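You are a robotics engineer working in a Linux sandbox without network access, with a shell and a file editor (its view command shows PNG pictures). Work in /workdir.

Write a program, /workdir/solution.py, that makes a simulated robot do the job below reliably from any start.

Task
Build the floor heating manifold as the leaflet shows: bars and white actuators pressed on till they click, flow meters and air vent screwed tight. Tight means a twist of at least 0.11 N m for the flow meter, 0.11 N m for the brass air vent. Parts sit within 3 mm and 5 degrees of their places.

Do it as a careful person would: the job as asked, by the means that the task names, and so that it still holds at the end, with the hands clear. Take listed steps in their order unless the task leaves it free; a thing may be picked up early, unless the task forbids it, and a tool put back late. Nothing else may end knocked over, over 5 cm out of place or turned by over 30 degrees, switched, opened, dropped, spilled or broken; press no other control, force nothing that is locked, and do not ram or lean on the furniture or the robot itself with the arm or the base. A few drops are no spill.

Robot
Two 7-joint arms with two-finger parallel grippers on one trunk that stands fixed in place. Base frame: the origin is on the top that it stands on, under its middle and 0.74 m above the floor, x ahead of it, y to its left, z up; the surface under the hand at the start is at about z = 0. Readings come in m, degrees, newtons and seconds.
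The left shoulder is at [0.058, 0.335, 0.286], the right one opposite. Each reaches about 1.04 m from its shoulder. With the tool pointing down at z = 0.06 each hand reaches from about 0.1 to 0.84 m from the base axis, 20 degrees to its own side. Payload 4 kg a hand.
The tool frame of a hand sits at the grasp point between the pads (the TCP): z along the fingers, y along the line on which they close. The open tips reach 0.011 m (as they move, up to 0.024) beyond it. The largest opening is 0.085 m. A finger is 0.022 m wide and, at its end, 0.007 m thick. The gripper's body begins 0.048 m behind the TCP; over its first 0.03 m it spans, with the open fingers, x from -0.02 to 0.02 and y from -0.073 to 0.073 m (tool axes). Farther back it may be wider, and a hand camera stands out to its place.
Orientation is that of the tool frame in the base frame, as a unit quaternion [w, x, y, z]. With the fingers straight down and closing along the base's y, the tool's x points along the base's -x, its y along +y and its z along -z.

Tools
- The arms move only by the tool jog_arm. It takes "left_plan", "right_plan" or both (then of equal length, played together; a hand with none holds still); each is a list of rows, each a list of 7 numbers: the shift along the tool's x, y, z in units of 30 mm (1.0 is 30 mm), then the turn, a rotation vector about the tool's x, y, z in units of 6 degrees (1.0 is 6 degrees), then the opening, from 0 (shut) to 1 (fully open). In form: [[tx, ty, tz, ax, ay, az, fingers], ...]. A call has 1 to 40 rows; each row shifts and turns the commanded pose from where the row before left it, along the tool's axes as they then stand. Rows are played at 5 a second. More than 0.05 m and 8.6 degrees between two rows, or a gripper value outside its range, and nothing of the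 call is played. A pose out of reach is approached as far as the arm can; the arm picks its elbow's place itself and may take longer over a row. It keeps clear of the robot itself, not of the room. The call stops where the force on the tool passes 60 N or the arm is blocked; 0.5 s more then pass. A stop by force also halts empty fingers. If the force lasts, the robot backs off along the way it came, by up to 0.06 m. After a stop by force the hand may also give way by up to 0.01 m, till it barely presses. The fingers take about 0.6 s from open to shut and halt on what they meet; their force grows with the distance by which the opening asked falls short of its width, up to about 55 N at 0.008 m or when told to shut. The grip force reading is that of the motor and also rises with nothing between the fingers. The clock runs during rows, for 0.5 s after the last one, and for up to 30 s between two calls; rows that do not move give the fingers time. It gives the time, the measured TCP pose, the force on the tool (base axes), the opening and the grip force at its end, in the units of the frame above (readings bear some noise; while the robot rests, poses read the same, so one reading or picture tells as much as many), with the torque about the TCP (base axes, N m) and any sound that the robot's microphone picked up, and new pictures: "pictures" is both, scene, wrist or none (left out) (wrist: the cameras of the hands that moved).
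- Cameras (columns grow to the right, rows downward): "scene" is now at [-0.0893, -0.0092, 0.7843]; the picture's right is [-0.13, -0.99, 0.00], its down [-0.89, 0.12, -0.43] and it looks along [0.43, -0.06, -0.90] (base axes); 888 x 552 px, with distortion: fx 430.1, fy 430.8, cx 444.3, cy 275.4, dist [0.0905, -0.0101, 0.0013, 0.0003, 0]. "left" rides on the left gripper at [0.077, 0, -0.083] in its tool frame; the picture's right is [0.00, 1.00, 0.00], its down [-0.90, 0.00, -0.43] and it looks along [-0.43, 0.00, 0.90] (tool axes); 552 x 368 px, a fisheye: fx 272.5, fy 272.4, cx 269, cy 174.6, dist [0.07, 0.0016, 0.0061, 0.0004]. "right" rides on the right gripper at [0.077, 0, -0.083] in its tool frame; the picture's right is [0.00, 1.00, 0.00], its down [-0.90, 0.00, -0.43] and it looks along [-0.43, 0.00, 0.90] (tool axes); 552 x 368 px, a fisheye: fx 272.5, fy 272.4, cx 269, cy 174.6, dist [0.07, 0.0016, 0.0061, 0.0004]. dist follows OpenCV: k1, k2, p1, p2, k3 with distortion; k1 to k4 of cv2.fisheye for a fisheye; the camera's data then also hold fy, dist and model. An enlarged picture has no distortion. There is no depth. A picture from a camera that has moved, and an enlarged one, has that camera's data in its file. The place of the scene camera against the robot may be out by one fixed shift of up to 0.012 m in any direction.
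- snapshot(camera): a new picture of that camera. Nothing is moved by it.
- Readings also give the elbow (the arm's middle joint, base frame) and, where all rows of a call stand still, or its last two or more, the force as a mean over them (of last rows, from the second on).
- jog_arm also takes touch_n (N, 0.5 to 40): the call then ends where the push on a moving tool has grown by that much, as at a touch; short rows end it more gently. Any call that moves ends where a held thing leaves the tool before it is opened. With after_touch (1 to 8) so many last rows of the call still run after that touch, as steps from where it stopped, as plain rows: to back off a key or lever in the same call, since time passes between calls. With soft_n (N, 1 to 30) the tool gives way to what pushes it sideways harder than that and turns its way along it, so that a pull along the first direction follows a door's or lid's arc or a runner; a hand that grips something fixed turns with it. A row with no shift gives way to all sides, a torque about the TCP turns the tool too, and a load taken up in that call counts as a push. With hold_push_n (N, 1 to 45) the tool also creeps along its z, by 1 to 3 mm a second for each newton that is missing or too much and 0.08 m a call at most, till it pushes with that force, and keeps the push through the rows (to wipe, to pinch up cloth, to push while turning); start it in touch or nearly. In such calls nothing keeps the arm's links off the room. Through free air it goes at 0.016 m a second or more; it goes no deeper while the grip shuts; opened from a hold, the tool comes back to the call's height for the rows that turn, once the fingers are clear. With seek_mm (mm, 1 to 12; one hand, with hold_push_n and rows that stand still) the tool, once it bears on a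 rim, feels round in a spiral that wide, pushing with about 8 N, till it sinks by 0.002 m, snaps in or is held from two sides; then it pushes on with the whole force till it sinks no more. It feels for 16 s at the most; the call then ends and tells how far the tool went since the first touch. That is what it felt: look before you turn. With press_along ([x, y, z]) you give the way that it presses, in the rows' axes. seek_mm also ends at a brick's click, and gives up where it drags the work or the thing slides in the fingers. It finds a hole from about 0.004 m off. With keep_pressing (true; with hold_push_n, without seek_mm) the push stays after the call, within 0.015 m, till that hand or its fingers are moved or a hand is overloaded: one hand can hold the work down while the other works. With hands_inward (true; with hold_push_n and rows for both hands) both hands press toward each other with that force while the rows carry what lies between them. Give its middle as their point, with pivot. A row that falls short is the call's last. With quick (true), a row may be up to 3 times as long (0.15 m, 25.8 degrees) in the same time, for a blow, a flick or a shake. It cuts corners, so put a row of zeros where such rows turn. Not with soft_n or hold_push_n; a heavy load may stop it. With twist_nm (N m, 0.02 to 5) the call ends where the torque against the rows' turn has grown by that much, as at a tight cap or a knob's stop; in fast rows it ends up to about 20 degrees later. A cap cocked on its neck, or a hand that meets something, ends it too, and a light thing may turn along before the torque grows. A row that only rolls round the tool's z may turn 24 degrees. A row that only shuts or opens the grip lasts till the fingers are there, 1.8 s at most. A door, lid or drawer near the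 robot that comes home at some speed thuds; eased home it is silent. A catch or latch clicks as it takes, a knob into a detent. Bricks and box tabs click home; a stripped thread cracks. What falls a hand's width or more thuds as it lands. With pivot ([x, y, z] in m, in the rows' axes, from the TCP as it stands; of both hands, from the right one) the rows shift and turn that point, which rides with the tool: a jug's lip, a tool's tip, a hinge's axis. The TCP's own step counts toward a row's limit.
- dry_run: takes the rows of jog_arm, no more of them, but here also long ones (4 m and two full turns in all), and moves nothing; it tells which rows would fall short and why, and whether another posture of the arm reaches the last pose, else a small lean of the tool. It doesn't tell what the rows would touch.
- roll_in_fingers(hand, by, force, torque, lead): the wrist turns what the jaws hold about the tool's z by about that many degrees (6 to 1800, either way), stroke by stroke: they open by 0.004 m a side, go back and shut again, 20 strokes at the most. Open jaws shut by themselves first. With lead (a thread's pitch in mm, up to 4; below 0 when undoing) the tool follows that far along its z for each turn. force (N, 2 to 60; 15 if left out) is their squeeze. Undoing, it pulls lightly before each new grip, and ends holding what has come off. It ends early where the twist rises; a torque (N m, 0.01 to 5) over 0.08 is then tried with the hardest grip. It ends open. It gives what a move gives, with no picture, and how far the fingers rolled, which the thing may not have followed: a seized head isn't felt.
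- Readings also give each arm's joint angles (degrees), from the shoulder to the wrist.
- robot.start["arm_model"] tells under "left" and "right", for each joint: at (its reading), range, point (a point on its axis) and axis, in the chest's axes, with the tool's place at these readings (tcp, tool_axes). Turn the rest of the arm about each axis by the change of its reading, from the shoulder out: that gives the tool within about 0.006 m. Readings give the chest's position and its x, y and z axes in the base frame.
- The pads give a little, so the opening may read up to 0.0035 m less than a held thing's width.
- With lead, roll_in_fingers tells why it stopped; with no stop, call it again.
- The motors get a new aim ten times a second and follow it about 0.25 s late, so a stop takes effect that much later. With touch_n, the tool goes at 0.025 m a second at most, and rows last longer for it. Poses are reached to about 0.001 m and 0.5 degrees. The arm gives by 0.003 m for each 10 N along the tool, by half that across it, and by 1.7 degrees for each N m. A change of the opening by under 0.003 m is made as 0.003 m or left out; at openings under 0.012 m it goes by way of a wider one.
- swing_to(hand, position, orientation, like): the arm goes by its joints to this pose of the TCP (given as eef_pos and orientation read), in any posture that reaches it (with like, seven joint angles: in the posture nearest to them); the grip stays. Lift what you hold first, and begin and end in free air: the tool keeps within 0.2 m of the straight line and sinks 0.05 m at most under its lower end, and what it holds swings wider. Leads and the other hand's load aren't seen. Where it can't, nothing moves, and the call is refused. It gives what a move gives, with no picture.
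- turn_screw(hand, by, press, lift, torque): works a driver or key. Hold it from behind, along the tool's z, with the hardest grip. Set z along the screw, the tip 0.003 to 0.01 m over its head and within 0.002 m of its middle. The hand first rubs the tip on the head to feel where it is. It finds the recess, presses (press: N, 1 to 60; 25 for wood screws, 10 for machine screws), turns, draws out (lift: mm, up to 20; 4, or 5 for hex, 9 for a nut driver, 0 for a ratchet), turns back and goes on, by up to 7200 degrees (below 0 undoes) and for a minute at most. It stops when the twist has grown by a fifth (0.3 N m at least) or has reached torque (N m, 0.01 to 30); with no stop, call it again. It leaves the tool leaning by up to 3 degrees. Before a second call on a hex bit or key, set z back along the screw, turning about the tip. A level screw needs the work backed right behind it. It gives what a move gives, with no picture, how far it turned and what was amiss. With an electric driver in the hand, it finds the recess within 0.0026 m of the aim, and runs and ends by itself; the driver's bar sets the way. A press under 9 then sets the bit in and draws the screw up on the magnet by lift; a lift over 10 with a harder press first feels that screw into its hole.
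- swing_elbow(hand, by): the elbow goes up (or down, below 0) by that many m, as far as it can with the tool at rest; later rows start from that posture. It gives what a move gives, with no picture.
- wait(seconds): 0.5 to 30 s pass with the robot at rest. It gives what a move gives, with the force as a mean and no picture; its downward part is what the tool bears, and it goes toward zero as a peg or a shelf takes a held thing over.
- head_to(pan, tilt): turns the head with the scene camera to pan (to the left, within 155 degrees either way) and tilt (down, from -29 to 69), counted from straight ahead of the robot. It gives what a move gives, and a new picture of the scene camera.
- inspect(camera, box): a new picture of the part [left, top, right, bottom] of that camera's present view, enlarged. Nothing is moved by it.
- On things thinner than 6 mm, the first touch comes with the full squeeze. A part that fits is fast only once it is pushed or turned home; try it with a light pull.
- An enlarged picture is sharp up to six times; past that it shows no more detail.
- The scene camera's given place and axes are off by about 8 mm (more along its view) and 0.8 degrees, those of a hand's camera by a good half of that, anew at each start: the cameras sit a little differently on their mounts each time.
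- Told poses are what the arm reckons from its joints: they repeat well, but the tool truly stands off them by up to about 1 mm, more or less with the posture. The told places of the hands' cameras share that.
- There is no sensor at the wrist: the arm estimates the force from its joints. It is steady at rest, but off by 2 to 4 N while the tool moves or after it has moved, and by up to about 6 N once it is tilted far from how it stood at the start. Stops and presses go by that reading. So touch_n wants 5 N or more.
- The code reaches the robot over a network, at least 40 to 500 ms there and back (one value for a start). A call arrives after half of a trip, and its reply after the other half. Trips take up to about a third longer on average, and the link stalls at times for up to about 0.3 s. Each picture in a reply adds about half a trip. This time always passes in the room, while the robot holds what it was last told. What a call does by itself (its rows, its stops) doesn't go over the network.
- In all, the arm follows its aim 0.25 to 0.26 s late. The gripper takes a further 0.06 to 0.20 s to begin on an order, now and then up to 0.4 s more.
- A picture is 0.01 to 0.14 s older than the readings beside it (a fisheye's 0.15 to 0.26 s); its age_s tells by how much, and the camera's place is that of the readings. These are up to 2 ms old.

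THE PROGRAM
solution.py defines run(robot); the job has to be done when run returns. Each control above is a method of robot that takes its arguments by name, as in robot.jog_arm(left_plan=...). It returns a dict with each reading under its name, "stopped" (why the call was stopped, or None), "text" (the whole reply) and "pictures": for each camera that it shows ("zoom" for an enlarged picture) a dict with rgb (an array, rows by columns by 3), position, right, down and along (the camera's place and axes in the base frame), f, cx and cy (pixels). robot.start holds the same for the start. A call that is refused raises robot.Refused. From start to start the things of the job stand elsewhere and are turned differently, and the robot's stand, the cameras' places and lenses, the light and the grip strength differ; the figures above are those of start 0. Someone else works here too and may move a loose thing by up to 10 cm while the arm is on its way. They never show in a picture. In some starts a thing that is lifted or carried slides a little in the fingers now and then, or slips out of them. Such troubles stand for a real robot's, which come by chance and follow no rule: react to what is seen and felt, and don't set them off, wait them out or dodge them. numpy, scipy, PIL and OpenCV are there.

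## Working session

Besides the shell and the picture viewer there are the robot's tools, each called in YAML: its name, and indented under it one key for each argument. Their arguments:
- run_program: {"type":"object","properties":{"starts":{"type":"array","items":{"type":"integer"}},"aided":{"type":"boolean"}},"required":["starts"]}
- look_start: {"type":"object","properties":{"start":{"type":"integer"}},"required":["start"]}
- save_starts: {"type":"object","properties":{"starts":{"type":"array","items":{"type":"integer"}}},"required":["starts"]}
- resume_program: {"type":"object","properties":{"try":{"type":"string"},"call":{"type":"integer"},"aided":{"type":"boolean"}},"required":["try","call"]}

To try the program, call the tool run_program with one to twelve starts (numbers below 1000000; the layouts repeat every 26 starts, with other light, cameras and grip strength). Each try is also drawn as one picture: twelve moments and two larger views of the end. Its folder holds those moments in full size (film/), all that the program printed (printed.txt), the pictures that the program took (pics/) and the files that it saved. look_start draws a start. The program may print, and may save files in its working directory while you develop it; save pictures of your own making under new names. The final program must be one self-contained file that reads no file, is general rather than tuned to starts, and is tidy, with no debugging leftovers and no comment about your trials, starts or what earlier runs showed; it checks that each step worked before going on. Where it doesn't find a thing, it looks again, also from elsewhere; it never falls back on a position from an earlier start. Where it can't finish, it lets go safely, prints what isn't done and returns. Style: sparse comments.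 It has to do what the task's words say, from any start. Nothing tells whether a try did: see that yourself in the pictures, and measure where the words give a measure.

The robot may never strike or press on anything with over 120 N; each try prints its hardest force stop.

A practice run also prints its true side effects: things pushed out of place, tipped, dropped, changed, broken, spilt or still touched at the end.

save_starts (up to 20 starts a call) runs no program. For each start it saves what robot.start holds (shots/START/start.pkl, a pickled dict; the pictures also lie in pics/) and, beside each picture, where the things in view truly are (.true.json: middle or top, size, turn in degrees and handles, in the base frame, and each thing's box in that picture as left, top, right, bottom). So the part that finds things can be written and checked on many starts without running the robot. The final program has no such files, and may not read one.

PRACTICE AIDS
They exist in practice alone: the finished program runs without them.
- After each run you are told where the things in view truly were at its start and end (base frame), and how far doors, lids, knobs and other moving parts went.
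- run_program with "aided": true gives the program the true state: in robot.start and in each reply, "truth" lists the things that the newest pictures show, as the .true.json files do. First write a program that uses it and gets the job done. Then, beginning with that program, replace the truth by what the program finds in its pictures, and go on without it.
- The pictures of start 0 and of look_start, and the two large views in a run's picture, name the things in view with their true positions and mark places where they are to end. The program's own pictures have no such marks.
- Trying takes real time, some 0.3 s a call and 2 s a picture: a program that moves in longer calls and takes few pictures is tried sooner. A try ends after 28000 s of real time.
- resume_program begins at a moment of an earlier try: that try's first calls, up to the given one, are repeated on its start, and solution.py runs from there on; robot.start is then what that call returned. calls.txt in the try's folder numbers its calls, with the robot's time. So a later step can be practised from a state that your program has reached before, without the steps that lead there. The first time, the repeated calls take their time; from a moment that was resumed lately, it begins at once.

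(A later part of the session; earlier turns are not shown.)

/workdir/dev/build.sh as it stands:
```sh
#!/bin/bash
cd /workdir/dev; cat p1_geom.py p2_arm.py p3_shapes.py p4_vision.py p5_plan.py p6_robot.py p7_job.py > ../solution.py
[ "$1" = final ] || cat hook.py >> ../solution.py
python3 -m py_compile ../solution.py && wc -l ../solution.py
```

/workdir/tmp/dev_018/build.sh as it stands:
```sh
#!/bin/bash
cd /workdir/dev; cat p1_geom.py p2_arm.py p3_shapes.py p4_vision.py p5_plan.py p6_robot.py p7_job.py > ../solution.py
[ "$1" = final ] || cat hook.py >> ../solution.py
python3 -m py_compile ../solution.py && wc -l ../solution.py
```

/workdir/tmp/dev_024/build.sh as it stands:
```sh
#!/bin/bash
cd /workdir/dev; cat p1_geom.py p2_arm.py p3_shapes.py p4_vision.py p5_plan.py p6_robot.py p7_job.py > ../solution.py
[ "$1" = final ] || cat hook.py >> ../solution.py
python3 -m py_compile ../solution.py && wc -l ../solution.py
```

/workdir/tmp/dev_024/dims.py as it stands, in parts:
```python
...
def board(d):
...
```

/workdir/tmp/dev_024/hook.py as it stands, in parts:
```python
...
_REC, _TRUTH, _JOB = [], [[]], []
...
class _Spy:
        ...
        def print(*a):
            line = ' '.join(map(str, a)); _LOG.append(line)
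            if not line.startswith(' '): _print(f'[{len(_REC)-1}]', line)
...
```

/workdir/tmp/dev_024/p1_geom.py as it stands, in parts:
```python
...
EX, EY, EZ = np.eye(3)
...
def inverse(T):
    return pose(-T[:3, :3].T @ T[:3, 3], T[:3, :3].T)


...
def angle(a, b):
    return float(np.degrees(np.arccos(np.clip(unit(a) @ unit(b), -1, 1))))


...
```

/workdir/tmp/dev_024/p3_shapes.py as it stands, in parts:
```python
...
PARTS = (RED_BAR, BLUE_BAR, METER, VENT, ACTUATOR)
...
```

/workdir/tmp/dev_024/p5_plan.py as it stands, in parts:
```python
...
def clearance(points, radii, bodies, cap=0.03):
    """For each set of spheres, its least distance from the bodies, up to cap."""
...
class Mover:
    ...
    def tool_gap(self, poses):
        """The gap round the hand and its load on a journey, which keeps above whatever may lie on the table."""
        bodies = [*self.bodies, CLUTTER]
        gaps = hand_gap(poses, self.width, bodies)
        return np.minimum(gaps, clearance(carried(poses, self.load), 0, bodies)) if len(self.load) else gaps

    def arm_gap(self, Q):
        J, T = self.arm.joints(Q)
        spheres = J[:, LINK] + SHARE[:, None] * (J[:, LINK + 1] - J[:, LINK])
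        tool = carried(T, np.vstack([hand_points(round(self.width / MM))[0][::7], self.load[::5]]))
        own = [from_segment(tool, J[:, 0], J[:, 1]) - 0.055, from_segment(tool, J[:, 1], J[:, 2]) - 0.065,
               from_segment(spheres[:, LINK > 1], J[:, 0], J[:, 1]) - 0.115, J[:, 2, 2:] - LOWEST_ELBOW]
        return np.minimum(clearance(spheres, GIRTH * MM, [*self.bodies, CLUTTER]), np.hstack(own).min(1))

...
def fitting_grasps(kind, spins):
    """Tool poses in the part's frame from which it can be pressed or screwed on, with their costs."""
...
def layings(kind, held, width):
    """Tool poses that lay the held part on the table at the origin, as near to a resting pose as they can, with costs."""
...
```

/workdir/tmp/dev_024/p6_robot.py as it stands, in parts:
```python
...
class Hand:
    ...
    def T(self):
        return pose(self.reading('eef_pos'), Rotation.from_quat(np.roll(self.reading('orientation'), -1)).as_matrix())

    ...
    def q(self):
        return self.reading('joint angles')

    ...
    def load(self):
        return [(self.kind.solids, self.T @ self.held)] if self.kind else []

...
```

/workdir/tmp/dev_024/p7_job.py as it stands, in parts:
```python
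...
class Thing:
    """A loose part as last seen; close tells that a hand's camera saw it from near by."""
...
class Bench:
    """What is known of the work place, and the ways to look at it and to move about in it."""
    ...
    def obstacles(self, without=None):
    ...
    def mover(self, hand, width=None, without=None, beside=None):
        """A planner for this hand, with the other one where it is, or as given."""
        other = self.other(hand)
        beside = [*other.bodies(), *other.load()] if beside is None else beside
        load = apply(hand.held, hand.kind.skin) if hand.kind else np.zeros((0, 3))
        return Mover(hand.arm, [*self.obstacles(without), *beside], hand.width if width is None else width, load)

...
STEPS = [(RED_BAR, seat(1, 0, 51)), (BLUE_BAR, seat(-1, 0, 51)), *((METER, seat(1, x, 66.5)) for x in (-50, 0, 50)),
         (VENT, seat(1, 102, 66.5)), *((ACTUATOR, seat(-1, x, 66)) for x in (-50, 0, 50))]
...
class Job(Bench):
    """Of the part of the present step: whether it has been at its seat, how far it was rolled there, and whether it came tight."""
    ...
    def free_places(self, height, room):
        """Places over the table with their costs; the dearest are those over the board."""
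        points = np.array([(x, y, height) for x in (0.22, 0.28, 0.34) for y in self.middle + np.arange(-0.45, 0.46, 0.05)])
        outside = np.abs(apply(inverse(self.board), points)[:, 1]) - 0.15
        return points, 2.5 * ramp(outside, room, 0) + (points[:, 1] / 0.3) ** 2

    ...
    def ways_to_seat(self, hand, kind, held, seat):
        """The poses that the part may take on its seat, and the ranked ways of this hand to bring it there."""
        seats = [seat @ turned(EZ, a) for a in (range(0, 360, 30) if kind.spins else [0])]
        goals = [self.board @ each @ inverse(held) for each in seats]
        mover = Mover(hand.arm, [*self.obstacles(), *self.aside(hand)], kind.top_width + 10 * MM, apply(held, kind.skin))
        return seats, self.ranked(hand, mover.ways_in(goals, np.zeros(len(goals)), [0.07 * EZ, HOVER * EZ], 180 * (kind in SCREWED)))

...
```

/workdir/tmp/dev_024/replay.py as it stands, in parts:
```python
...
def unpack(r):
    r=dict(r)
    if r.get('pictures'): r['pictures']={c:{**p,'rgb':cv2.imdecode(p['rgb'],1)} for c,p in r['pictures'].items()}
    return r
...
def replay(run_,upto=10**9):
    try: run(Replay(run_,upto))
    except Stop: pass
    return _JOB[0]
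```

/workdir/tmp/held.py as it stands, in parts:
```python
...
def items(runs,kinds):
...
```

run_program:
  starts: [1000,1001,1002,1003,1004,1005,1006,1007,1008,1009]

```text
start 1000: the program ran to its end; ended at 1534 s after 587 calls; force stops 0; side effects: none; picture: runs/024_start1000/film.png
truly, at the start (base frame, m): red manifold bar middle [0.38, 0.114, 0.018], turned 178.0 degrees; blue manifold bar middle [0.29, -0.476, 0.018], turned -91.0 degrees; flow meter middle [0.129, 0.028, 0.012], turned -120.0 degrees; valve actuator middle [0.173, -0.279, 0.02], turned 161.0 degrees; flow meter middle [0.187, 0.116, 0.012], turned 160.0 degrees; valve actuator middle [0.281, -0.672, 0.02], turned 68.0 degrees; flow meter middle [0.119, 0.198, 0.012], turned 104.0 degrees; valve actuator middle [0.195, -0.498, 0.02], turned 151.0 degrees; brass air vent middle [0.23, 0.002, 0.015], turned -34.0 degrees; manifold leaflet middle [0.565, -0.223, 0.133], turned -79.0 degrees
truly, at the end (base frame, m): red manifold bar middle [0.342, -0.171, 0.052], turned -90.0 degrees; blue manifold bar middle [0.248, -0.171, 0.052], turned -90.0 degrees; flow meter middle [0.342, -0.225, 0.095], turned 76.0 degrees; valve actuator middle [0.248, -0.225, 0.092], turned -94.0 degrees; flow meter middle [0.342, -0.175, 0.095], turned -57.0 degrees; valve actuator middle [0.248, -0.175, 0.092], turned -120.0 degrees; flow meter middle [0.342, -0.125, 0.095], turned -59.0 degrees; valve actuator middle [0.248, -0.125, 0.092], turned 98.0 degrees; brass air vent middle [0.342, -0.277, 0.094], turned -141.0 degrees
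flow meter: the flow meter slipped out of the fingers
air vent: the air vent slipped out of the fingers
air vent: the air vent is not where it was
actuator: the actuator slipped out of the fingers
The manifold is built.

start 1001: the program ran to its end; ended at 1577 s after 532 calls; force stops 0; side effects: none; picture: runs/024_start1001/film.png
truly, at the start (base frame, m): red manifold bar middle [0.473, 0.104, 0.018], turned -174.0 degrees; blue manifold bar middle [0.341, -0.572, 0.018], turned -106.0 degrees; flow meter middle [0.445, 0.238, 0.012], turned 22.0 degrees; valve actuator middle [0.195, -0.377, 0.02], turned -93.0 degrees; flow meter middle [0.201, 0.062, 0.012], turned -68.0 degrees; valve actuator middle [0.155, -0.473, 0.02], turned 123.0 degrees; flow meter middle [0.077, 0.178, 0.012], turned 143.0 degrees; valve actuator middle [0.171, -0.277, 0.02], turned 149.0 degrees; brass air vent middle [0.441, -0.113, 0.015], turned -106.0 degrees; manifold leaflet middle [0.6, -0.244, 0.133], turned -84.0 degrees
truly, at the end (base frame, m): red manifold bar middle [0.342, -0.171, 0.052], turned -90.0 degrees; blue manifold bar middle [0.248, -0.171, 0.052], turned -90.0 degrees; flow meter middle [0.342, -0.125, 0.095], turned 22.0 degrees; valve actuator middle [0.248, -0.125, 0.092], turned 65.0 degrees; flow meter middle [0.342, -0.175, 0.095], turned 6.0 degrees; valve actuator middle [0.248, -0.225, 0.092], turned -108.0 degrees; flow meter middle [0.342, -0.225, 0.095], turned 92.0 degrees; valve actuator middle [0.248, -0.175, 0.092], turned -108.0 degrees; brass air vent middle [0.342, -0.277, 0.094], turned 3.0 degrees
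flow meter: the flow meter has slid in the fingers
The manifold is built.

start 1002: the program ran to its end; ended at 1356 s after 462 calls; force stops 0; side effects: none; picture: runs/024_start1002/film.png
truly, at the start (base frame, m): red manifold bar middle [0.317, 0.412, 0.018], turned 81.0 degrees; blue manifold bar middle [0.422, -0.377, 0.018], turned 10.0 degrees; flow meter middle [0.369, 0.224, 0.012], turned -158.0 degrees; valve actuator middle [0.078, -0.192, 0.02], turned 50.0 degrees; flow meter middle [0.133, 0.154, 0.012], turned -62.0 degrees; valve actuator middle [0.232, -0.269, 0.02], turned 40.0 degrees; flow meter middle [0.146, 0.443, 0.012], turned -97.0 degrees; valve actuator middle [0.351, -0.242, 0.02], turned 66.0 degrees; brass air vent middle [0.414, -0.033, 0.015], turned 77.0 degrees; manifold leaflet middle [0.603, 0.018, 0.133], turned -84.0 degrees
truly, at the end (base frame, m): red manifold bar middle [0.342, 0.029, 0.052], turned -90.0 degrees; blue manifold bar middle [0.248, 0.029, 0.052], turned -90.0 degrees; flow meter middle [0.342, -0.025, 0.095], turned -90.0 degrees; valve actuator middle [0.248, -0.025, 0.092], turned -61.0 degrees; flow meter middle [0.342, 0.025, 0.095], turned -88.0 degrees; valve actuator middle [0.248, 0.075, 0.092], turned -31.0 degrees; flow meter middle [0.342, 0.075, 0.095], turned -78.0 degrees; valve actuator middle [0.248, 0.025, 0.092], turned -120.0 degrees; brass air vent middle [0.342, -0.077, 0.094], turned 134.0 degrees
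The manifold is built.

start 1003: the program ran to its end; ended at 1403 s after 531 calls; force stops 0; side effects: none; picture: runs/024_start1003/film.png
truly, at the start (base frame, m): red manifold bar middle [0.417, 0.16, 0.018], turned -21.0 degrees; blue manifold bar middle [0.481, -0.551, 0.018], turned 100.0 degrees; flow meter middle [0.159, -0.098, 0.012], turned -107.0 degrees; valve actuator middle [0.176, -0.598, 0.02], turned -160.0 degrees; flow meter middle [0.298, 0.035, 0.012], turned -28.0 degrees; valve actuator middle [0.196, -0.489, 0.02], turned -67.0 degrees; flow meter middle [0.183, 0.148, 0.012], turned -108.0 degrees; valve actuator middle [0.187, -0.69, 0.02], turned 98.0 degrees; brass air vent middle [0.117, -0.001, 0.015], turned 117.0 degrees
truly, at the end (base frame, m): red manifold bar middle [0.342, -0.171, 0.052], turned -90.0 degrees; blue manifold bar middle [0.248, -0.171, 0.052], turned -90.0 degrees; flow meter middle [0.342, -0.225, 0.095], turned -131.0 degrees; valve actuator middle [0.248, -0.125, 0.092], turned 49.0 degrees; flow meter middle [0.342, -0.125, 0.095], turned -56.0 degrees; valve actuator middle [0.248, -0.175, 0.092], turned -48.0 degrees; flow meter middle [0.342, -0.175, 0.095], turned 1.0 degrees; valve actuator middle [0.248, -0.225, 0.092], turned -119.0 degrees; brass air vent middle [0.342, -0.277, 0.094], turned -64.0 degrees
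actuator: the actuator is not where it was
The manifold is built.

start 1004: the program ran to its end; ended at 205 s after 75 calls; force stops 0; side effects: mf flow is still touched; picture: runs/024_start1004/film.png
truly, at the start (base frame, m): red manifold bar middle [0.369, -0.118, 0.018], turned -86.0 degrees; blue manifold bar middle [0.256, -0.456, 0.018], turned 169.0 degrees; flow meter middle [0.27, 0.143, 0.012], turned 130.0 degrees; valve actuator middle [0.399, -0.59, 0.02], turned 64.0 degrees; flow meter middle [0.334, 0.239, 0.012], turned 12.0 degrees; valve actuator middle [0.025, -0.453, 0.02], turned -44.0 degrees; flow meter middle [0.248, 0.056, 0.012], turned -78.0 degrees; valve actuator middle [0.218, -0.688, 0.02], turned 100.0 degrees; brass air vent middle [0.015, 0.109, 0.015], turned -88.0 degrees; manifold leaflet middle [0.538, -0.153, 0.133], turned -93.0 degrees
truly, at the end (base frame, m): red manifold bar middle [0.324, 0.033, 0.096], turned 155.0 degrees; blue manifold bar middle [0.256, -0.456, 0.018], turned 169.0 degrees; flow meter middle [0.27, 0.143, 0.012], turned 130.0 degrees; valve actuator middle [0.399, -0.59, 0.02], turned 64.0 degrees; flow meter middle [0.334, 0.239, 0.012], turned 12.0 degrees; valve actuator middle [0.025, -0.453, 0.02], turned -44.0 degrees; flow meter middle [0.248, 0.056, 0.012], turned -78.0 degrees; valve actuator middle [0.218, -0.688, 0.02], turned 100.0 degrees; brass air vent middle [0.015, 0.109, 0.015], turned -88.0 degrees; manifold leaflet middle [0.538, -0.153, 0.133], turned -93.0 degrees
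red bar: no way was found for the left hand
red bar: no way was found for the left hand
red bar: no way was found for the left hand
red bar: no way was found for the left hand
red bar: no way was found for the left hand
red bar: no way was found for the left hand
red bar: no way was found for the left hand
red bar: no way was found for the left hand
clearing the hands: no way was found for the left hand
clearing the hands: no way was found for the left hand
clearing the hands: no way was found for the left hand
clearing the hands: no way was found for the left hand
Not fitted: red bar, blue bar, flow meter, flow meter, flow meter, air vent, actuator, actuator, actuator

start 1005: the program ran to its end; ended at 1325 s after 470 calls; force stops 0; side effects: none; picture: runs/024_start1005/film.png
truly, at the start (base frame, m): red manifold bar middle [0.313, 0.317, 0.018], turned 95.0 degrees; blue manifold bar middle [0.336, -0.491, 0.018], turned -88.0 degrees; flow meter middle [0.078, 0.102, 0.012], turned -84.0 degrees; valve actuator middle [0.434, -0.272, 0.02], turned 83.0 degrees; flow meter middle [0.126, -0.002, 0.012], turned 165.0 degrees; valve actuator middle [0.206, -0.252, 0.02], turned -19.0 degrees; flow meter middle [0.434, 0.224, 0.012], turned 80.0 degrees; valve actuator middle [0.071, -0.467, 0.02], turned -89.0 degrees; brass air vent middle [0.433, -0.008, 0.015], turned 166.0 degrees; manifold leaflet middle [0.583, 0.034, 0.133], turned -89.0 degrees
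truly, at the end (base frame, m): red manifold bar middle [0.342, -0.071, 0.052], turned -90.0 degrees; blue manifold bar middle [0.248, -0.071, 0.052], turned -90.0 degrees; flow meter middle [0.342, -0.125, 0.095], turned -47.0 degrees; valve actuator middle [0.248, -0.025, 0.092], turned 95.0 degrees; flow meter middle [0.342, -0.075, 0.095], turned -59.0 degrees; valve actuator middle [0.248, -0.075, 0.092], turned -91.0 degrees; flow meter middle [0.342, -0.025, 0.095], turned -89.0 degrees; valve actuator middle [0.248, -0.125, 0.092], turned -56.0 degrees; brass air vent middle [0.342, -0.177, 0.094], turned 60.0 degrees
The manifold is built.

start 1006: the program ran to its end; ended at 1695 s after 572 calls; force stops 0; side effects: none; picture: runs/024_start1006/film.png
truly, at the start (base frame, m): red manifold bar middle [0.453, 0.065, 0.018], turned 16.0 degrees; blue manifold bar middle [0.313, -0.416, 0.018], turned -172.0 degrees; flow meter middle [0.346, 0.214, 0.012], turned 133.0 degrees; valve actuator middle [0.363, -0.561, 0.02], turned 58.0 degrees; flow meter middle [0.179, -0.061, 0.012], turned -74.0 degrees; valve actuator middle [0.294, -0.645, 0.02], turned 46.0 degrees; flow meter middle [0.452, 0.169, 0.012], turned -84.0 degrees; valve actuator middle [0.179, -0.539, 0.02], turned 129.0 degrees; brass air vent middle [0.417, -0.136, 0.015], turned 28.0 degrees; manifold leaflet middle [0.587, -0.277, 0.133], turned -97.0 degrees
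truly, at the end (base frame, m): red manifold bar middle [0.342, -0.221, 0.052], turned -90.0 degrees; blue manifold bar middle [0.248, -0.221, 0.052], turned -90.0 degrees; flow meter middle [0.342, -0.225, 0.095], turned 13.0 degrees; valve actuator middle [0.248, -0.225, 0.092], turned 100.0 degrees; flow meter middle [0.342, -0.275, 0.095], turned 62.0 degrees; valve actuator middle [0.248, -0.275, 0.092], turned 113.0 degrees; flow meter middle [0.342, -0.175, 0.095], turned -8.0 degrees; valve actuator middle [0.248, -0.175, 0.092], turned 77.0 degrees; brass air vent middle [0.342, -0.327, 0.094], turned 102.0 degrees
flow meter: no way was found for the left hand
air vent: the air vent slipped out of the fingers
actuator: the actuator has slid in the fingers
actuator: the actuator is not where it was
The manifold is built.

start 1007: the program ran to its end; ended at 1353 s after 489 calls; force stops 0; side effects: none; picture: runs/024_start1007/film.png
truly, at the start (base frame, m): red manifold bar middle [0.466, 0.211, 0.018], turned 153.0 degrees; blue manifold bar middle [0.387, -0.579, 0.018], turned 67.0 degrees; flow meter middle [0.427, -0.025, 0.012], turned -24.0 degrees; valve actuator middle [0.35, -0.381, 0.02], turned -16.0 degrees; flow meter middle [0.215, 0.125, 0.012], turned -90.0 degrees; valve actuator middle [0.112, -0.649, 0.02], turned -23.0 degrees; flow meter middle [0.479, 0.062, 0.012], turned -164.0 degrees; valve actuator middle [0.23, -0.38, 0.02], turned -120.0 degrees; brass air vent middle [0.311, 0.044, 0.015], turned 46.0 degrees; manifold leaflet middle [0.576, -0.202, 0.133], turned -93.0 degrees
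truly, at the end (base frame, m): red manifold bar middle [0.342, -0.171, 0.052], turned -90.0 degrees; blue manifold bar middle [0.248, -0.171, 0.052], turned -90.0 degrees; flow meter middle [0.342, -0.175, 0.095], turned 14.0 degrees; valve actuator middle [0.248, -0.125, 0.092], turned -120.0 degrees; flow meter middle [0.342, -0.225, 0.095], turned 89.0 degrees; valve actuator middle [0.248, -0.225, 0.092], turned 120.0 degrees; flow meter middle [0.342, -0.125, 0.095], turned -82.0 degrees; valve actuator middle [0.248, -0.175, 0.092], turned -54.0 degrees; brass air vent middle [0.342, -0.277, 0.094], turned 93.0 degrees
actuator: the actuator is not where it was
The manifold is built.

start 1008: the program ran to its end; ended at 2110 s after 795 calls; force stops 0; side effects: none; picture: runs/024_start1008/film.png
truly, at the start (base frame, m): red manifold bar middle [0.224, 0.526, 0.018], turned -82.0 degrees; blue manifold bar middle [0.362, -0.415, 0.018], turned 156.0 degrees; flow meter middle [0.08, 0.198, 0.012], turned 48.0 degrees; valve actuator middle [0.233, -0.267, 0.02], turned -3.0 degrees; flow meter middle [0.285, 0.338, 0.012], turned 162.0 degrees; valve actuator middle [0.474, -0.263, 0.02], turned 73.0 degrees; flow meter middle [0.333, 0.273, 0.012], turned 172.0 degrees; valve actuator middle [0.092, 0.09, 0.02], turned 60.0 degrees; brass air vent middle [0.364, 0.019, 0.015], turned 41.0 degrees; manifold leaflet middle [0.513, 0.035, 0.133], turned -91.0 degrees
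truly, at the end (base frame, m): red manifold bar middle [0.292, 0.079, 0.052], turned -90.0 degrees; blue manifold bar middle [0.198, 0.079, 0.052], turned -90.0 degrees; flow meter middle [0.292, 0.025, 0.095], turned -15.0 degrees; valve actuator middle [0.198, 0.075, 0.092], turned -120.0 degrees; flow meter middle [0.292, 0.075, 0.095], turned 62.0 degrees; valve actuator middle [0.198, 0.025, 0.092], turned 28.0 degrees; flow meter middle [0.292, 0.125, 0.095], turned -87.0 degrees; valve actuator middle [0.198, 0.125, 0.092], turned 60.0 degrees; brass air vent middle [0.292, -0.027, 0.094], turned -75.0 degrees
red bar: the red bar slipped out of the fingers
red bar: the red bar slipped out of the fingers
flow meter: the flow meter slipped out of the fingers
air vent: the air vent slipped out of the fingers
actuator: the actuator slipped out of the fingers
actuator: no way was found for the left hand
actuator: the actuator slipped out of the fingers
The manifold is built.

start 1009: the program ran to its end; ended at 1615 s after 581 calls; force stops 0; side effects: none; picture: runs/024_start1009/film.png
truly, at the start (base frame, m): red manifold bar middle [0.477, 0.099, 0.018], turned 177.0 degrees; blue manifold bar middle [0.467, -0.587, 0.018], turned 93.0 degrees; flow meter middle [0.169, -0.072, 0.012], turned -29.0 degrees; valve actuator middle [0.303, -0.36, 0.02], turned -137.0 degrees; flow meter middle [0.116, 0.081, 0.012], turned 85.0 degrees; valve actuator middle [0.301, -0.671, 0.02], turned -167.0 degrees; flow meter middle [0.201, 0.079, 0.012], turned 117.0 degrees; valve actuator middle [0.215, -0.508, 0.02], turned 0.0 degrees; brass air vent middle [0.296, 0.123, 0.015], turned 81.0 degrees; manifold leaflet middle [0.562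, -0.178, 0.133], turned -85.0 degrees
truly, at the end (base frame, m): red manifold bar middle [0.342, -0.171, 0.052], turned -90.0 degrees; blue manifold bar middle [0.248, -0.171, 0.052], turned -90.0 degrees; flow meter middle [0.342, -0.225, 0.095], turned 4.0 degrees; valve actuator middle [0.248, -0.225, 0.092], turned -131.0 degrees; flow meter middle [0.342, -0.175, 0.095], turned 22.0 degrees; valve actuator middle [0.248, -0.125, 0.092], turned 27.0 degrees; flow meter middle [0.342, -0.125, 0.095], turned 1.0 degrees; valve actuator middle [0.248, -0.175, 0.092], turned 71.0 degrees; brass air vent middle [0.342, -0.277, 0.094], turned -129.0 degrees
red bar: the red bar has slid in the fingers
air vent: no way was found for the left hand
actuator: the actuator slipped out of the fingers
actuator: the actuator slipped out of the fingers
actuator: the actuator slipped out of the fingers
The manifold is built.
```

View /workdir/runs/024_start1004/film.png

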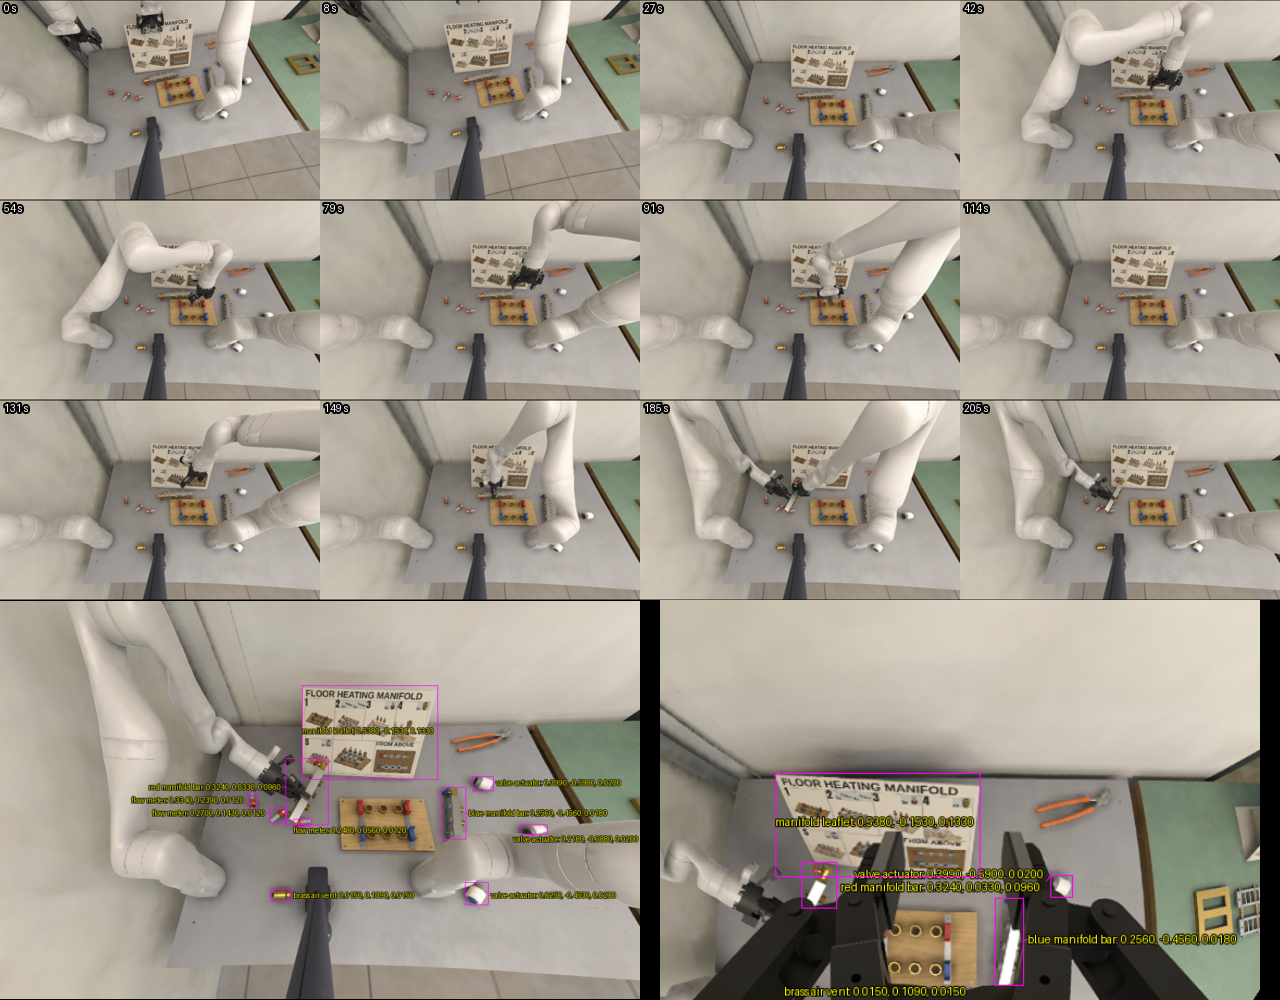

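```bash
cd /workdir; ls runs/024_start1004 runs/024_start1004/pics | head -70; tail -32 runs/024_start1004/calls.txt | cut -c1-200; cat dev/replay.py | cut -c1-220; cat tmp/state.py | cut -c1-220
```

```text
runs/024_start1004:
calls.txt
film
film.png
pics
printed.txt
solution.py

runs/024_start1004/pics:
000_left.json
000_left.png
000_right.json
000_right.png
000_scene.json
000_scene.png
001_scene.json
001_scene.png
013_scene.json
013_scene.png
014_scene.json
014_scene.png
017_zoom.json
017_zoom.png
021_zoom.json
021_zoom.png
028_zoom.json
028_zoom.png
031_zoom.json
031_zoom.png
035_zoom.json
035_zoom.png
039_zoom.json
039_zoom.png
041_zoom.json
041_zoom.png
049_zoom.json
049_zoom.png
053_scene.json
053_scene.png
056_zoom.json
056_zoom.png
061_zoom.json
061_zoom.png
063_zoom.json
063_zoom.png
069_zoom.json
069_zoom.png
075_zoom.json
075_zoom.png
081_zoom.json
081_zoom.png
082_zoom.json
082_zoom.png
092_zoom.json
092_zoom.png
093_zoom.json
093_zoom.png
094_zoom.json
094_zoom.png
095_zoom.json
095_zoom.png
096_zoom.json
096_zoom.png
44 141.1 s jog_arm
45 141.4 s inspect
46 143.4 s jog_arm
47 143.6 s inspect
48 146.7 s jog_arm
49 148.5 s jog_arm
50 149.7 s jog_arm
51 151.1 s jog_arm
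52 151.4 s inspect
53 165.4 s swing_to
54 167.4 s swing_to
55 169.7 s swing_to
56 172.2 s swing_to
57 172.4 s inspect
58 174.5 s jog_arm
59 177.6 s swing_to
60 180.5 s swing_to
61 181.5 s jog_arm
62 181.7 s inspect
63 182.1 s inspect
64 185.2 s jog_arm
65 187.9 s jog_arm
66 189.7 s jog_arm
67 190.9 s jog_arm
68 192.5 s jog_arm
69 195.3 s swing_to
70 198.2 s swing_to
71 198.8 s inspect
72 200.5 s inspect
73 201.7 s inspect
74 203.4 s inspect
75 204.6 s inspect
# usage: exec(open('dev/replay.py').read()); R=Replay('runs/013_start2', upto); run(R)
import os; os.environ['OPENBLAS_NUM_THREADS']='1'
import sys,pickle,json,time,glob
for _f in 'p1_geom p2_arm p3_shapes p4_vision p5_plan p6_robot p7_job hook'.split(): exec(compile(open(f'/workdir/dev/{_f}.py').read(),f'/workdir/dev/{_f}.py','exec'))
exec('def draw'+open('/workdir/dev/lib.py').read().split('def draw')[1])
class Stop(BaseException): pass
class Refused(Exception): pass
def unpack(r):
    r=dict(r)
    if r.get('pictures'): r['pictures']={c:{**p,'rgb':cv2.imdecode(p['rgb'],1)} for c,p in r['pictures'].items()}
    return r
class Replay:
    Refused=Refused;replay=True
    def __init__(s,run,upto=10**9):
        s.rec=pickle.load(open(glob.glob(f'/workdir/runs/{run}*')[0]+'/rec.pkl','rb'));s.rec=s.rec[0] if isinstance(s.rec,tuple) else s.rec;s.start=unpack(s.rec[0][2]);s.n=0;s.upto=min(upto,len(s.rec)-1)
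    def __getattr__(s,name):
        def f(**k):
            s.n+=1
            if s.n>s.upto: raise Stop
            n,a,r=s.rec[s.n]
            if n!=name: print('DIVERGED',s.n,n,name);raise Stop
            if isinstance(r,str): raise Refused(r)
            return unpack(r)
        return f
VIEWS=[]
_vi=View.__init__
def _vinit(s,p,*a,**k): _vi(s,p,*a,**k);s.picture=p['rgb'];s.n=len(_REC)-1;VIEWS.append(s);del VIEWS[:-12]
View.__init__=_vinit
_ji=Bench.__init__
def _jinit(s,r): _JOB[:]=[s];_ji(s,r)
Bench.__init__=_jinit
def replay(run_,upto=10**9):
    try: run(Replay(run_,upto))
    except Stop: pass
    return _JOB[0]
exec(open("/workdir/tmp/t_askew.py").read().rsplit("if __name__",1)[0])
def raw(cls,name):
    f=getattr(cls,name)
    for c in f.__closure__ or ():
        if getattr(c.cell_contents,'__name__','')==name: return c.cell_contents
    return f
def state(run,n,before=()):
    "a Job as it stood at view n, with the loose parts observed in the views before and n"
    rec,V=pickle.load(open(f'/workdir/runs/{run}/rec.pkl','rb'));V={o['n']:o for o in V}
    class R: start=unpack(rec[0][2]);Refused=Refused
    j=Job(R);o=V[n];j.board,j.leaflet,j.edge,j.fitted=o['board'],o['leaflet'],o['board'][1,3]+.6,STEPS[:o['fitted']]
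    j.edge=float(re.search(r'edge ([\d.]+)',open(f'/workdir/runs/{run}/log.txt').read())[1])
    scene=[k for k in V if V[k]['by']=='set_up'][-1]
    for h in j.hands: h.home=V[scene]['hands'][h.side]['q']
    for _,_,r in rec[:n+1]:
        if not isinstance(r,str): j.link.state.update(r)
    for k in (*before,n): _TRUTH[0]=V[k]['truth'];raw(Bench,'observe')(j,prep(V,k)[1])
    return j,V
import re
def why(j,thing):
    kind=thing.kind;bodies=[*j.obstacles(thing),*(foot_body(h.arm) for h in j.hands)]
    for f in handy_grasps,spare_grasps:
        t=time.time();ch=f(kind,thing.T,bodies);print(' ',f.__name__,len(ch),'with table only',len(f(kind,thing.T,[])))
        for hand in j.hands:
            for op in {c[2] for c in ch}:
                some=[c for c in ch if c[2]==op];goals=np.array([c[0] for c in some]);m=j.mover(hand,op,thing,j.aside(hand));v=from_above(goals)
                print('    ',hand.side,round(op*1000),'n',len(some),'goal gap',np.sort(hand_gap(goals,op,m.bodies))[::-1][:3]*1000,'via gap',np.sort(m.tool_gap(shifted(goals,v[:,0])))[::-1][:3]*1000,'postures',len(hand.a
CASES=[('020_start25',390,(41,),VENT),('020_start12',478,(),ACTUATOR),('020_start20',112,(),RED_BAR),('020_start10',835,(),ACTUATOR)]
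if __name__=='__main__':
  for run_,n,before,kind in CASES:
    j,V=state(run_,n);th=[t for t in j.loose if t.kind is kind and t.close][0];print(run_,th.middle*1000,th.T[:3,2 if kind.spins else 0]*10,'leaflet',j.leaflet[:3,3]*1000,[(t.kind.name,t.middle*1000) for t in j.loose]);w
```

```bash
cd /workdir; cat >> dev/hook.py <<'EOF'
_travel0, _STUCK = Bench.travel, []
def _travel1(s, hand, ways):
    try: return _travel0(s, hand, ways)
    except Trouble as e:
        if 'no way' in str(e):
            m = s.mover(hand)
            print('   STUCK from', sys._getframe(1).f_code.co_name, hand.side, 'ways', len(ways), 'q', hand.q.round(), 'gap', m.arm_gap(np.array([hand.q]))*1000, m.tool_gap(hand.T[None])*1000)
            _STUCK.append(dict(n=len(_REC)-1, by=sys._getframe(1).f_code.co_name, side=hand.side, ways=ways, board=s.board, leaflet=s.leaflet, edge=s.edge, fitted=len(s.fitted), loose=[(t.kind.name, t.T) for t in s.loose],
               state={k: v for k, v in s.link.state.items() if k != 'pictures'}, hands={h.side: dict(kind=h.kind and h.kind.name, held=h.held, home=h.home, opening=h.opening) for h in s.hands}))
            if type(s.link.robot.robot).__name__ != 'Replay': pickle.dump((_REC[0][2], _STUCK), open('stuck.pkl', 'wb'))
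        raise
Bench.travel = _travel1
EOF
dev/build.sh
```

```text
2064 ../solution.py
```

run_program:
  starts: [1004,1006,1009]
  aided: true

```text
start 1004: the program ran to its end; ended at 200 s after 75 calls; force stops 0; side effects: mf flow is still touched; picture: runs/025_start1004/film.png
truly, at the start (base frame, m): red manifold bar middle [0.369, -0.118, 0.018], turned -86.0 degrees; blue manifold bar middle [0.256, -0.456, 0.018], turned 169.0 degrees; flow meter middle [0.27, 0.143, 0.012], turned 130.0 degrees; valve actuator middle [0.399, -0.59, 0.02], turned 64.0 degrees; flow meter middle [0.334, 0.239, 0.012], turned 12.0 degrees; valve actuator middle [0.025, -0.453, 0.02], turned -44.0 degrees; flow meter middle [0.248, 0.056, 0.012], turned -78.0 degrees; valve actuator middle [0.218, -0.688, 0.02], turned 100.0 degrees; brass air vent middle [0.015, 0.109, 0.015], turned -88.0 degrees; manifold leaflet middle [0.538, -0.153, 0.133], turned -93.0 degrees
truly, at the end (base frame, m): red manifold bar middle [0.325, 0.034, 0.095], turned 155.0 degrees; blue manifold bar middle [0.256, -0.456, 0.018], turned 169.0 degrees; flow meter middle [0.27, 0.143, 0.012], turned 130.0 degrees; valve actuator middle [0.399, -0.59, 0.02], turned 64.0 degrees; flow meter middle [0.334, 0.239, 0.012], turned 12.0 degrees; valve actuator middle [0.025, -0.453, 0.02], turned -44.0 degrees; flow meter middle [0.248, 0.056, 0.012], turned -78.0 degrees; valve actuator middle [0.218, -0.688, 0.02], turned 100.0 degrees; brass air vent middle [0.015, 0.109, 0.015], turned -88.0 degrees; manifold leaflet middle [0.538, -0.153, 0.133], turned -93.0 degrees
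[70] red bar: no way was found for the left hand
[71] red bar: no way was found for the left hand
[71] red bar: no way was found for the left hand
[72] red bar: no way was found for the left hand
[73] red bar: no way was found for the left hand
[73] red bar: no way was found for the left hand
[74] red bar: no way was found for the left hand
[75] red bar: no way was found for the left hand
[75] clearing the hands: no way was found for the left hand
[75] clearing the hands: no way was found for the left hand
[75] clearing the hands: no way was found for the left hand
[75] clearing the hands: no way was found for the left hand
[75] Not fitted: red bar, blue bar, flow meter, flow meter, flow meter, air vent, actuator, actuator, actuator
[75] calls 75 cpu 50 wall 220

start 1006: the program ran to its end; ended at 1852 s after 622 calls; force stops 0; side effects: none; picture: runs/025_start1006/film.png
truly, at the start (base frame, m): red manifold bar middle [0.453, 0.065, 0.018], turned 16.0 degrees; blue manifold bar middle [0.313, -0.416, 0.018], turned -172.0 degrees; flow meter middle [0.346, 0.214, 0.012], turned 133.0 degrees; valve actuator middle [0.363, -0.561, 0.02], turned 58.0 degrees; flow meter middle [0.179, -0.061, 0.012], turned -74.0 degrees; valve actuator middle [0.294, -0.645, 0.02], turned 46.0 degrees; flow meter middle [0.452, 0.169, 0.012], turned -84.0 degrees; valve actuator middle [0.179, -0.539, 0.02], turned 129.0 degrees; brass air vent middle [0.417, -0.136, 0.015], turned 28.0 degrees; manifold leaflet middle [0.587, -0.277, 0.133], turned -97.0 degrees
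truly, at the end (base frame, m): red manifold bar middle [0.342, -0.221, 0.052], turned -90.0 degrees; blue manifold bar middle [0.248, -0.221, 0.052], turned -90.0 degrees; flow meter middle [0.342, -0.275, 0.095], turned -151.0 degrees; valve actuator middle [0.248, -0.225, 0.092], turned 81.0 degrees; flow meter middle [0.342, -0.225, 0.095], turned -2.0 degrees; valve actuator middle [0.248, -0.175, 0.092], turned 120.0 degrees; flow meter middle [0.342, -0.175, 0.095], turned 169.0 degrees; valve actuator middle [0.248, -0.275, 0.092], turned -160.0 degrees; brass air vent middle [0.342, -0.327, 0.094], turned -61.0 degrees
[94] blue bar: the blue bar slipped out of the fingers
[173] flow meter: the flow meter has slid in the fingers
[284] flow meter: the flow meter slipped out of the fingers
[306] flow meter: the flow meter slipped out of the fingers
[381] air vent: the air vent slipped out of the fingers
[568] actuator: the actuator is not where it was
[622] The manifold is built.
[622] calls 622 cpu 199 wall 1810

start 1009: the program ran to its end; ended at 1638 s after 578 calls; force stops 0; side effects: none; picture: runs/025_start1009/film.png
truly, at the start (base frame, m): red manifold bar middle [0.477, 0.099, 0.018], turned 177.0 degrees; blue manifold bar middle [0.467, -0.587, 0.018], turned 93.0 degrees; flow meter middle [0.169, -0.072, 0.012], turned -29.0 degrees; valve actuator middle [0.303, -0.36, 0.02], turned -137.0 degrees; flow meter middle [0.116, 0.081, 0.012], turned 85.0 degrees; valve actuator middle [0.301, -0.671, 0.02], turned -167.0 degrees; flow meter middle [0.201, 0.079, 0.012], turned 117.0 degrees; valve actuator middle [0.215, -0.508, 0.02], turned 0.0 degrees; brass air vent middle [0.296, 0.123, 0.015], turned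 81.0 degrees; manifold leaflet middle [0.562, -0.178, 0.133], turned -85.0 degrees
truly, at the end (base frame, m): red manifold bar middle [0.342, -0.171, 0.052], turned -90.0 degrees; blue manifold bar middle [0.248, -0.171, 0.052], turned -90.0 degrees; flow meter middle [0.342, -0.225, 0.095], turned 61.0 degrees; valve actuator middle [0.248, -0.175, 0.092], turned 49.0 degrees; flow meter middle [0.342, -0.175, 0.095], turned 32.0 degrees; valve actuator middle [0.248, -0.125, 0.092], turned -155.0 degrees; flow meter middle [0.342, -0.125, 0.095], turned 5.0 degrees; valve actuator middle [0.248, -0.225, 0.092], turned 169.0 degrees; brass air vent middle [0.342, -0.277, 0.094], turned 104.0 degrees
[311] air vent: the air vent slipped out of the fingers
[333] air vent: the air vent slipped out of the fingers
[503] actuator: the actuator slipped out of the fingers
[578] The manifold is built.
[578] calls 578 cpu 207 wall 1610
```

```bash
cd /workdir; sed -n '/grip/,$p' runs/025_start1004/log.txt | grep -v '^        ' | cut -c1-200 | head -50; grep -h STUCK runs/025_start100[69]/log.txt; ls runs/025_start1004
```

```text
  [49] 145s cpu 1.6 grip right w 29.9 p [-25.   -0.   16.2] axis [-57.3  -0.    0. ]
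  [52] 147s cpu 0.6 check_held right w 29.9 p [-24.9   0.2  16.6] axis [-57.3  -0.1  -0.5] score 0.71 err [0.9 0.4 0.1] tilt 80.1/80
  [56] 168s cpu 0.2 travel right [340.   16.9 110.4] z [ 2.1  4.5 -8.7] q [  60.   25.   21.  133. -106.   20.   34.] cost 4.58 n 16
  [57] 168s cpu 0.5 check_held right w 29.9 p [-24.8   0.1  16.6] axis [-57.3  -0.1  -0.2] score 0.74 err [ 0.8 -0.6 -0.6] tilt 59.9/60
  [60] 176s cpu 0.1 travel left [317.2  95.1 126.5] z [-3.7 -7.8 -5. ] q [  1.  44.   3. 122. -58.  68.  77.] cost 1.86 n 40
  [63] 177s cpu 2.3 check_held right w 29.9 p [-24.9   0.   16.9] axis [-57.3  -0.2   0.2] score 0.73 err [ 0.9 -0.4 -0.6] tilt 59.9/60
  [70] 194s cpu 0.0 travel right [ 399.8 -321.2  659.3] z [ 7.  -0.  -7.1] q [  3. -18.  -0.  70.   2.  83.  -3.] cost 0.00 n 1
  [70] 194s cpu 14.1 hand_over left w 29.9 p [28. -0.  8.] axis [-57.3   0.   -0. ] at [300.   53.3  99.4]
  [70] travel FAILED no way was found for the left hand
   STUCK from put_down left ways 0 q [  5.  48.  -1. 124. -66.  62.  82.] gap [30.] [12.5]
  [70] put_down FAILED no way was found for the left hand
  [70] build FAILED no way was found for the left hand
red bar: no way was found for the left hand
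  [71] 194s cpu 0.4 check_held left w 29.9 p [27.2  0.2  8.1] axis [-57.3   0.1   0.1] score 0.85 err [1.6 0.1 1. ] tilt 60.0/60
  [71] travel FAILED no way was found for the left hand
   STUCK from put_down left ways 0 q [  5.  48.  -1. 124. -66.  62.  82.] gap [30.] [12.5]
  [71] put_down FAILED no way was found for the left hand
  [71] build FAILED no way was found for the left hand
red bar: no way was found for the left hand
  [71] travel FAILED no way was found for the left hand
   STUCK from put_down left ways 0 q [  5.  48.  -1. 124. -66.  62.  82.] gap [30.] [12.5]
  [71] put_down FAILED no way was found for the left hand
  [71] build FAILED no way was found for the left hand
red bar: no way was found for the left hand
  [72] 194s cpu 0.5 check_held left w 29.9 p [27.2  0.2  8. ] axis [-57.3   0.1   0.1] score 0.86 err [1.6 0.1 1.1] tilt 60.0/60
  [72] travel FAILED no way was found for the left hand
   STUCK from put_down left ways 0 q [  5.  48.  -1. 124. -66.  62.  82.] gap [30.] [12.5]
  [72] put_down FAILED no way was found for the left hand
  [72] build FAILED no way was found for the left hand
red bar: no way was found for the left hand
  [73] 194s cpu 0.5 check_held left w 29.9 p [27.2  0.2  8.1] axis [-57.3   0.1   0.1] score 0.86 err [1.5 0.1 1.1] tilt 60.0/60
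  [73] travel FAILED no way was found for the left hand
   STUCK from put_down left ways 0 q [  5.  48.  -1. 124. -66.  62.  82.] gap [30.] [12.5]
  [73] put_down FAILED no way was found for the left hand
  [73] build FAILED no way was found for the left hand
red bar: no way was found for the left hand
  [73] travel FAILED no way was found for the left hand
   STUCK from put_down left ways 0 q [  5.  48.  -1. 124. -66.  62.  82.] gap [30.] [12.5]
  [73] put_down FAILED no way was found for the left hand
  [73] build FAILED no way was found for the left hand
red bar: no way was found for the left hand
  [74] 194s cpu 0.5 check_held left w 29.9 p [26.9  0.2  8.2] axis [-57.3   0.1   0.3] score 0.87 err [1.2 0.1 1. ] tilt 60.1/60
  [74] travel FAILED no way was found for the left hand
   STUCK from put_down left ways 0 q [  5.  48.  -1. 124. -66.  62.  82.] gap [30.] [12.5]
  [74] put_down FAILED no way was found for the left hand
  [74] build FAILED no way was found for the left hand
red bar: no way was found for the left hand
  [75] 194s cpu 0.5 check_held left w 29.9 p [26.5  0.2  8.4] axis [-57.3   0.    0.4] score 0.88 err [0.8 0.1 0.9] tilt 60.2/60
  [75] travel FAILED no way was found for the left hand
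   STUCK from put_down left ways 0 q [  5.  48.  -1. 124. -66.  62.  82.] gap [30.] [12.5]
calls.txt
film
film.png
log.txt
pics
printed.txt
rec.pkl
solution.py
stuck.pkl
```

```bash
cd /workdir; cat > tmp/stuck.py <<'EOF'
exec(open('/workdir/dev/replay.py').read())
KINDS={k.name:k for k in PARTS}
def raw(cls,name):
    f=getattr(cls,name)
    for c in f.__closure__ or ():
        if getattr(c.cell_contents,'__name__','')==name: return c.cell_contents
    return f
def stuck(run,k=0):
    start,S=pickle.load(open(f'/workdir/runs/{run}/stuck.pkl','rb'));o=S[k]
    class R: pass
    R.start=unpack(start);R.Refused=Refused
    j=Job(R);j.link.state.update(o['state']);j.board,j.leaflet,j.edge,j.fitted=o['board'],o['leaflet'],o['edge'],STEPS[:o['fitted']]
    j.loose=[Thing(KINDS[n],T,1,True) for n,T in o['loose']]
    for h in j.hands:
        d=o['hands'][h.side];h.kind,h.held,h.home,h.opening=KINDS.get(d['kind']),d['held'],d['home'],d['opening']
    return j,[h for h in j.hands if h.side==o['side']][0],o
EOF
cat > tmp/a.py <<'EOF'
exec(open('/workdir/tmp/stuck.py').read())
j,hand,o=stuck('025_start1004');kind=hand.kind
print('board',j.board[:3,3]*1000,'leaflet',j.leaflet[:3,3]*1000,'edge',j.edge,[(t.kind.name,t.middle*1000) for t in j.loose])
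points,_=j.free_places(0,.1)
bodies=[*j.obstacles(),*(b for e in j.hands for b in e.bodies(e.home))]
rooms=clearance(points[:,None]+.01*EZ,kind.size,bodies,.06);print(kind.size,[(p*1000,round(r*1000)) for p,r in zip(points,rooms) if r>-0.02])
print([(c,angle(G[:3,2],-EZ)) for G,c in layings(kind,hand.held,hand.width)])
seat=STEPS[0][1]
for h in j.hands:
    for G,c in fitting_grasps(kind,[EY]):
        w=j.ways_to_seat(h,kind,inverse(G),seat)[1];print(h.side,G[0,3]*1000,G[1,1].round(),len(w),w and (round(w[0][0],2),w[0][2].round()))
print(inverse(hand.held).round(3))
EOF
python3 tmp/a.py
```

```text
board [ 245.2 -224.8    0. ] leaflet [ 444.6 -149.3   -1.7] edge 0.39200000000000007 [('actuator', array([ 331.6, -287.7,   32. ])), ('blue bar', array([ 254.8, -456.2,   17.1])), ('flow meter', array([271.9, 141.1,  11.5])), ('flow meter', array([251.1,  56.7,  11.5])), ('flow meter', array([338.3, 234.5,  11.5])), ('air vent', array([ 18.2, 109.8,  14.7])), ('actuator', array([  24.8, -452.3,   20. ])), ('actuator', array([ 397.4, -591.2,   20. ]))]
0.12573235428194704 [(array([ 220., -683.,    0.]), 47), (array([ 220., -633.,    0.]), 24), (array([ 280., -683.,    0.]), -6)]
[(0.0, 0.0), (1.029387755102035, 5.9999999999999645), (1.566122448979589, 8.999999999999984)]
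left -4.0 1.0 13 (np.float64(3.02), array([  75.,   48.,   16.,   67.,  -13.,   66., -149.]))
left -4.0 -1.0 13 (np.float64(0.86), array([67., 48., -0., 67.,  0., 66., 23.]))
left -16.0 1.0 13 (np.float64(3.01), array([  75.,   47.,   16.,   70.,  -13.,   65., -148.]))
left -16.0 -1.0 13 (np.float64(0.86), array([67., 46., -0., 70.,  0., 64., 24.]))
left 12.0 1.0 10 (np.float64(3.03), array([  75.,   50.,   15.,   63.,  -13.,   69., -150.]))
left 12.0 -1.0 10 (np.float64(0.86), array([68., 50., -0., 62.,  0., 68., 23.]))
left -24.0 1.0 13 (np.float64(3.01), array([  75.,   46.,   16.,   72.,  -13.,   64., -147.]))
left -24.0 -1.0 13 (np.float64(0.86), array([66., 45., -0., 72.,  0., 63., 24.]))
left 20.0 1.0 10 (np.float64(3.04), array([  75.,   51.,   15.,   61.,  -13.,   70., -150.]))
left 20.0 -1.0 10 (np.float64(0.86), array([68., 51., -0., 60.,  0., 69., 22.]))
left -32.0 1.0 13 (np.float64(3.0), array([  75.,   45.,   17.,   74.,  -13.,   63., -147.]))
left -32.0 -1.0 13 (np.float64(0.86), array([66., 44., -0., 74.,  0., 62., 24.]))
left 28.0 1.0 0 []
left 28.0 -1.0 0 []
right -4.0 1.0 16 (np.float64(1.1), array([-12.,  16., -44., 134.,  19.,  36.,  43.]))
right -4.0 -1.0 16 (np.float64(1.28), array([  25.,   11.,   -0.,  135.,    0.,   34., -115.]))
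right -16.0 1.0 12 (np.float64(1.01), array([ -9.,  17., -43., 133.,  19.,  36.,  41.]))
right -16.0 -1.0 12 (np.float64(1.18), array([  27.,   12.,   -0.,  134.,    0.,   34., -117.]))
right 12.0 1.0 14 (np.float64(1.24), array([-17.,  16., -46., 135.,  19.,  36.,  46.]))
right 12.0 -1.0 14 (np.float64(1.4), array([  21.,   10.,   -0.,  136.,    0.,   34., -112.]))
right -24.0 1.0 12 (np.float64(0.94), array([ 29.,  12.,  -0., 133.,   0.,  35.,  61.]))
right -24.0 -1.0 12 (np.float64(1.12), array([  29.,   12.,   -0.,  133.,    0.,   35., -119.]))
right 20.0 1.0 12 (np.float64(1.31), array([-20.,  15., -47., 135.,  19.,  36.,  48.]))
right 20.0 -1.0 12 (np.float64(1.46), array([  20.,   10.,   -0.,  136.,    0.,   34., -110.]))
right -32.0 1.0 12 (np.float64(0.87), array([ 30.,  12.,  -0., 133.,   0.,  35.,  60.]))
right -32.0 -1.0 12 (np.float64(1.05), array([  30.,   12.,   -0.,  133.,    0.,   35., -120.]))
right 28.0 1.0 0 []
right 28.0 -1.0 0 []
[[-1.  0. -0.  0.]
 [-0.  1. -0.  0.]
 [-0.  0. -1.  0.]
 [ 0.  0.  0.  1.]]
```

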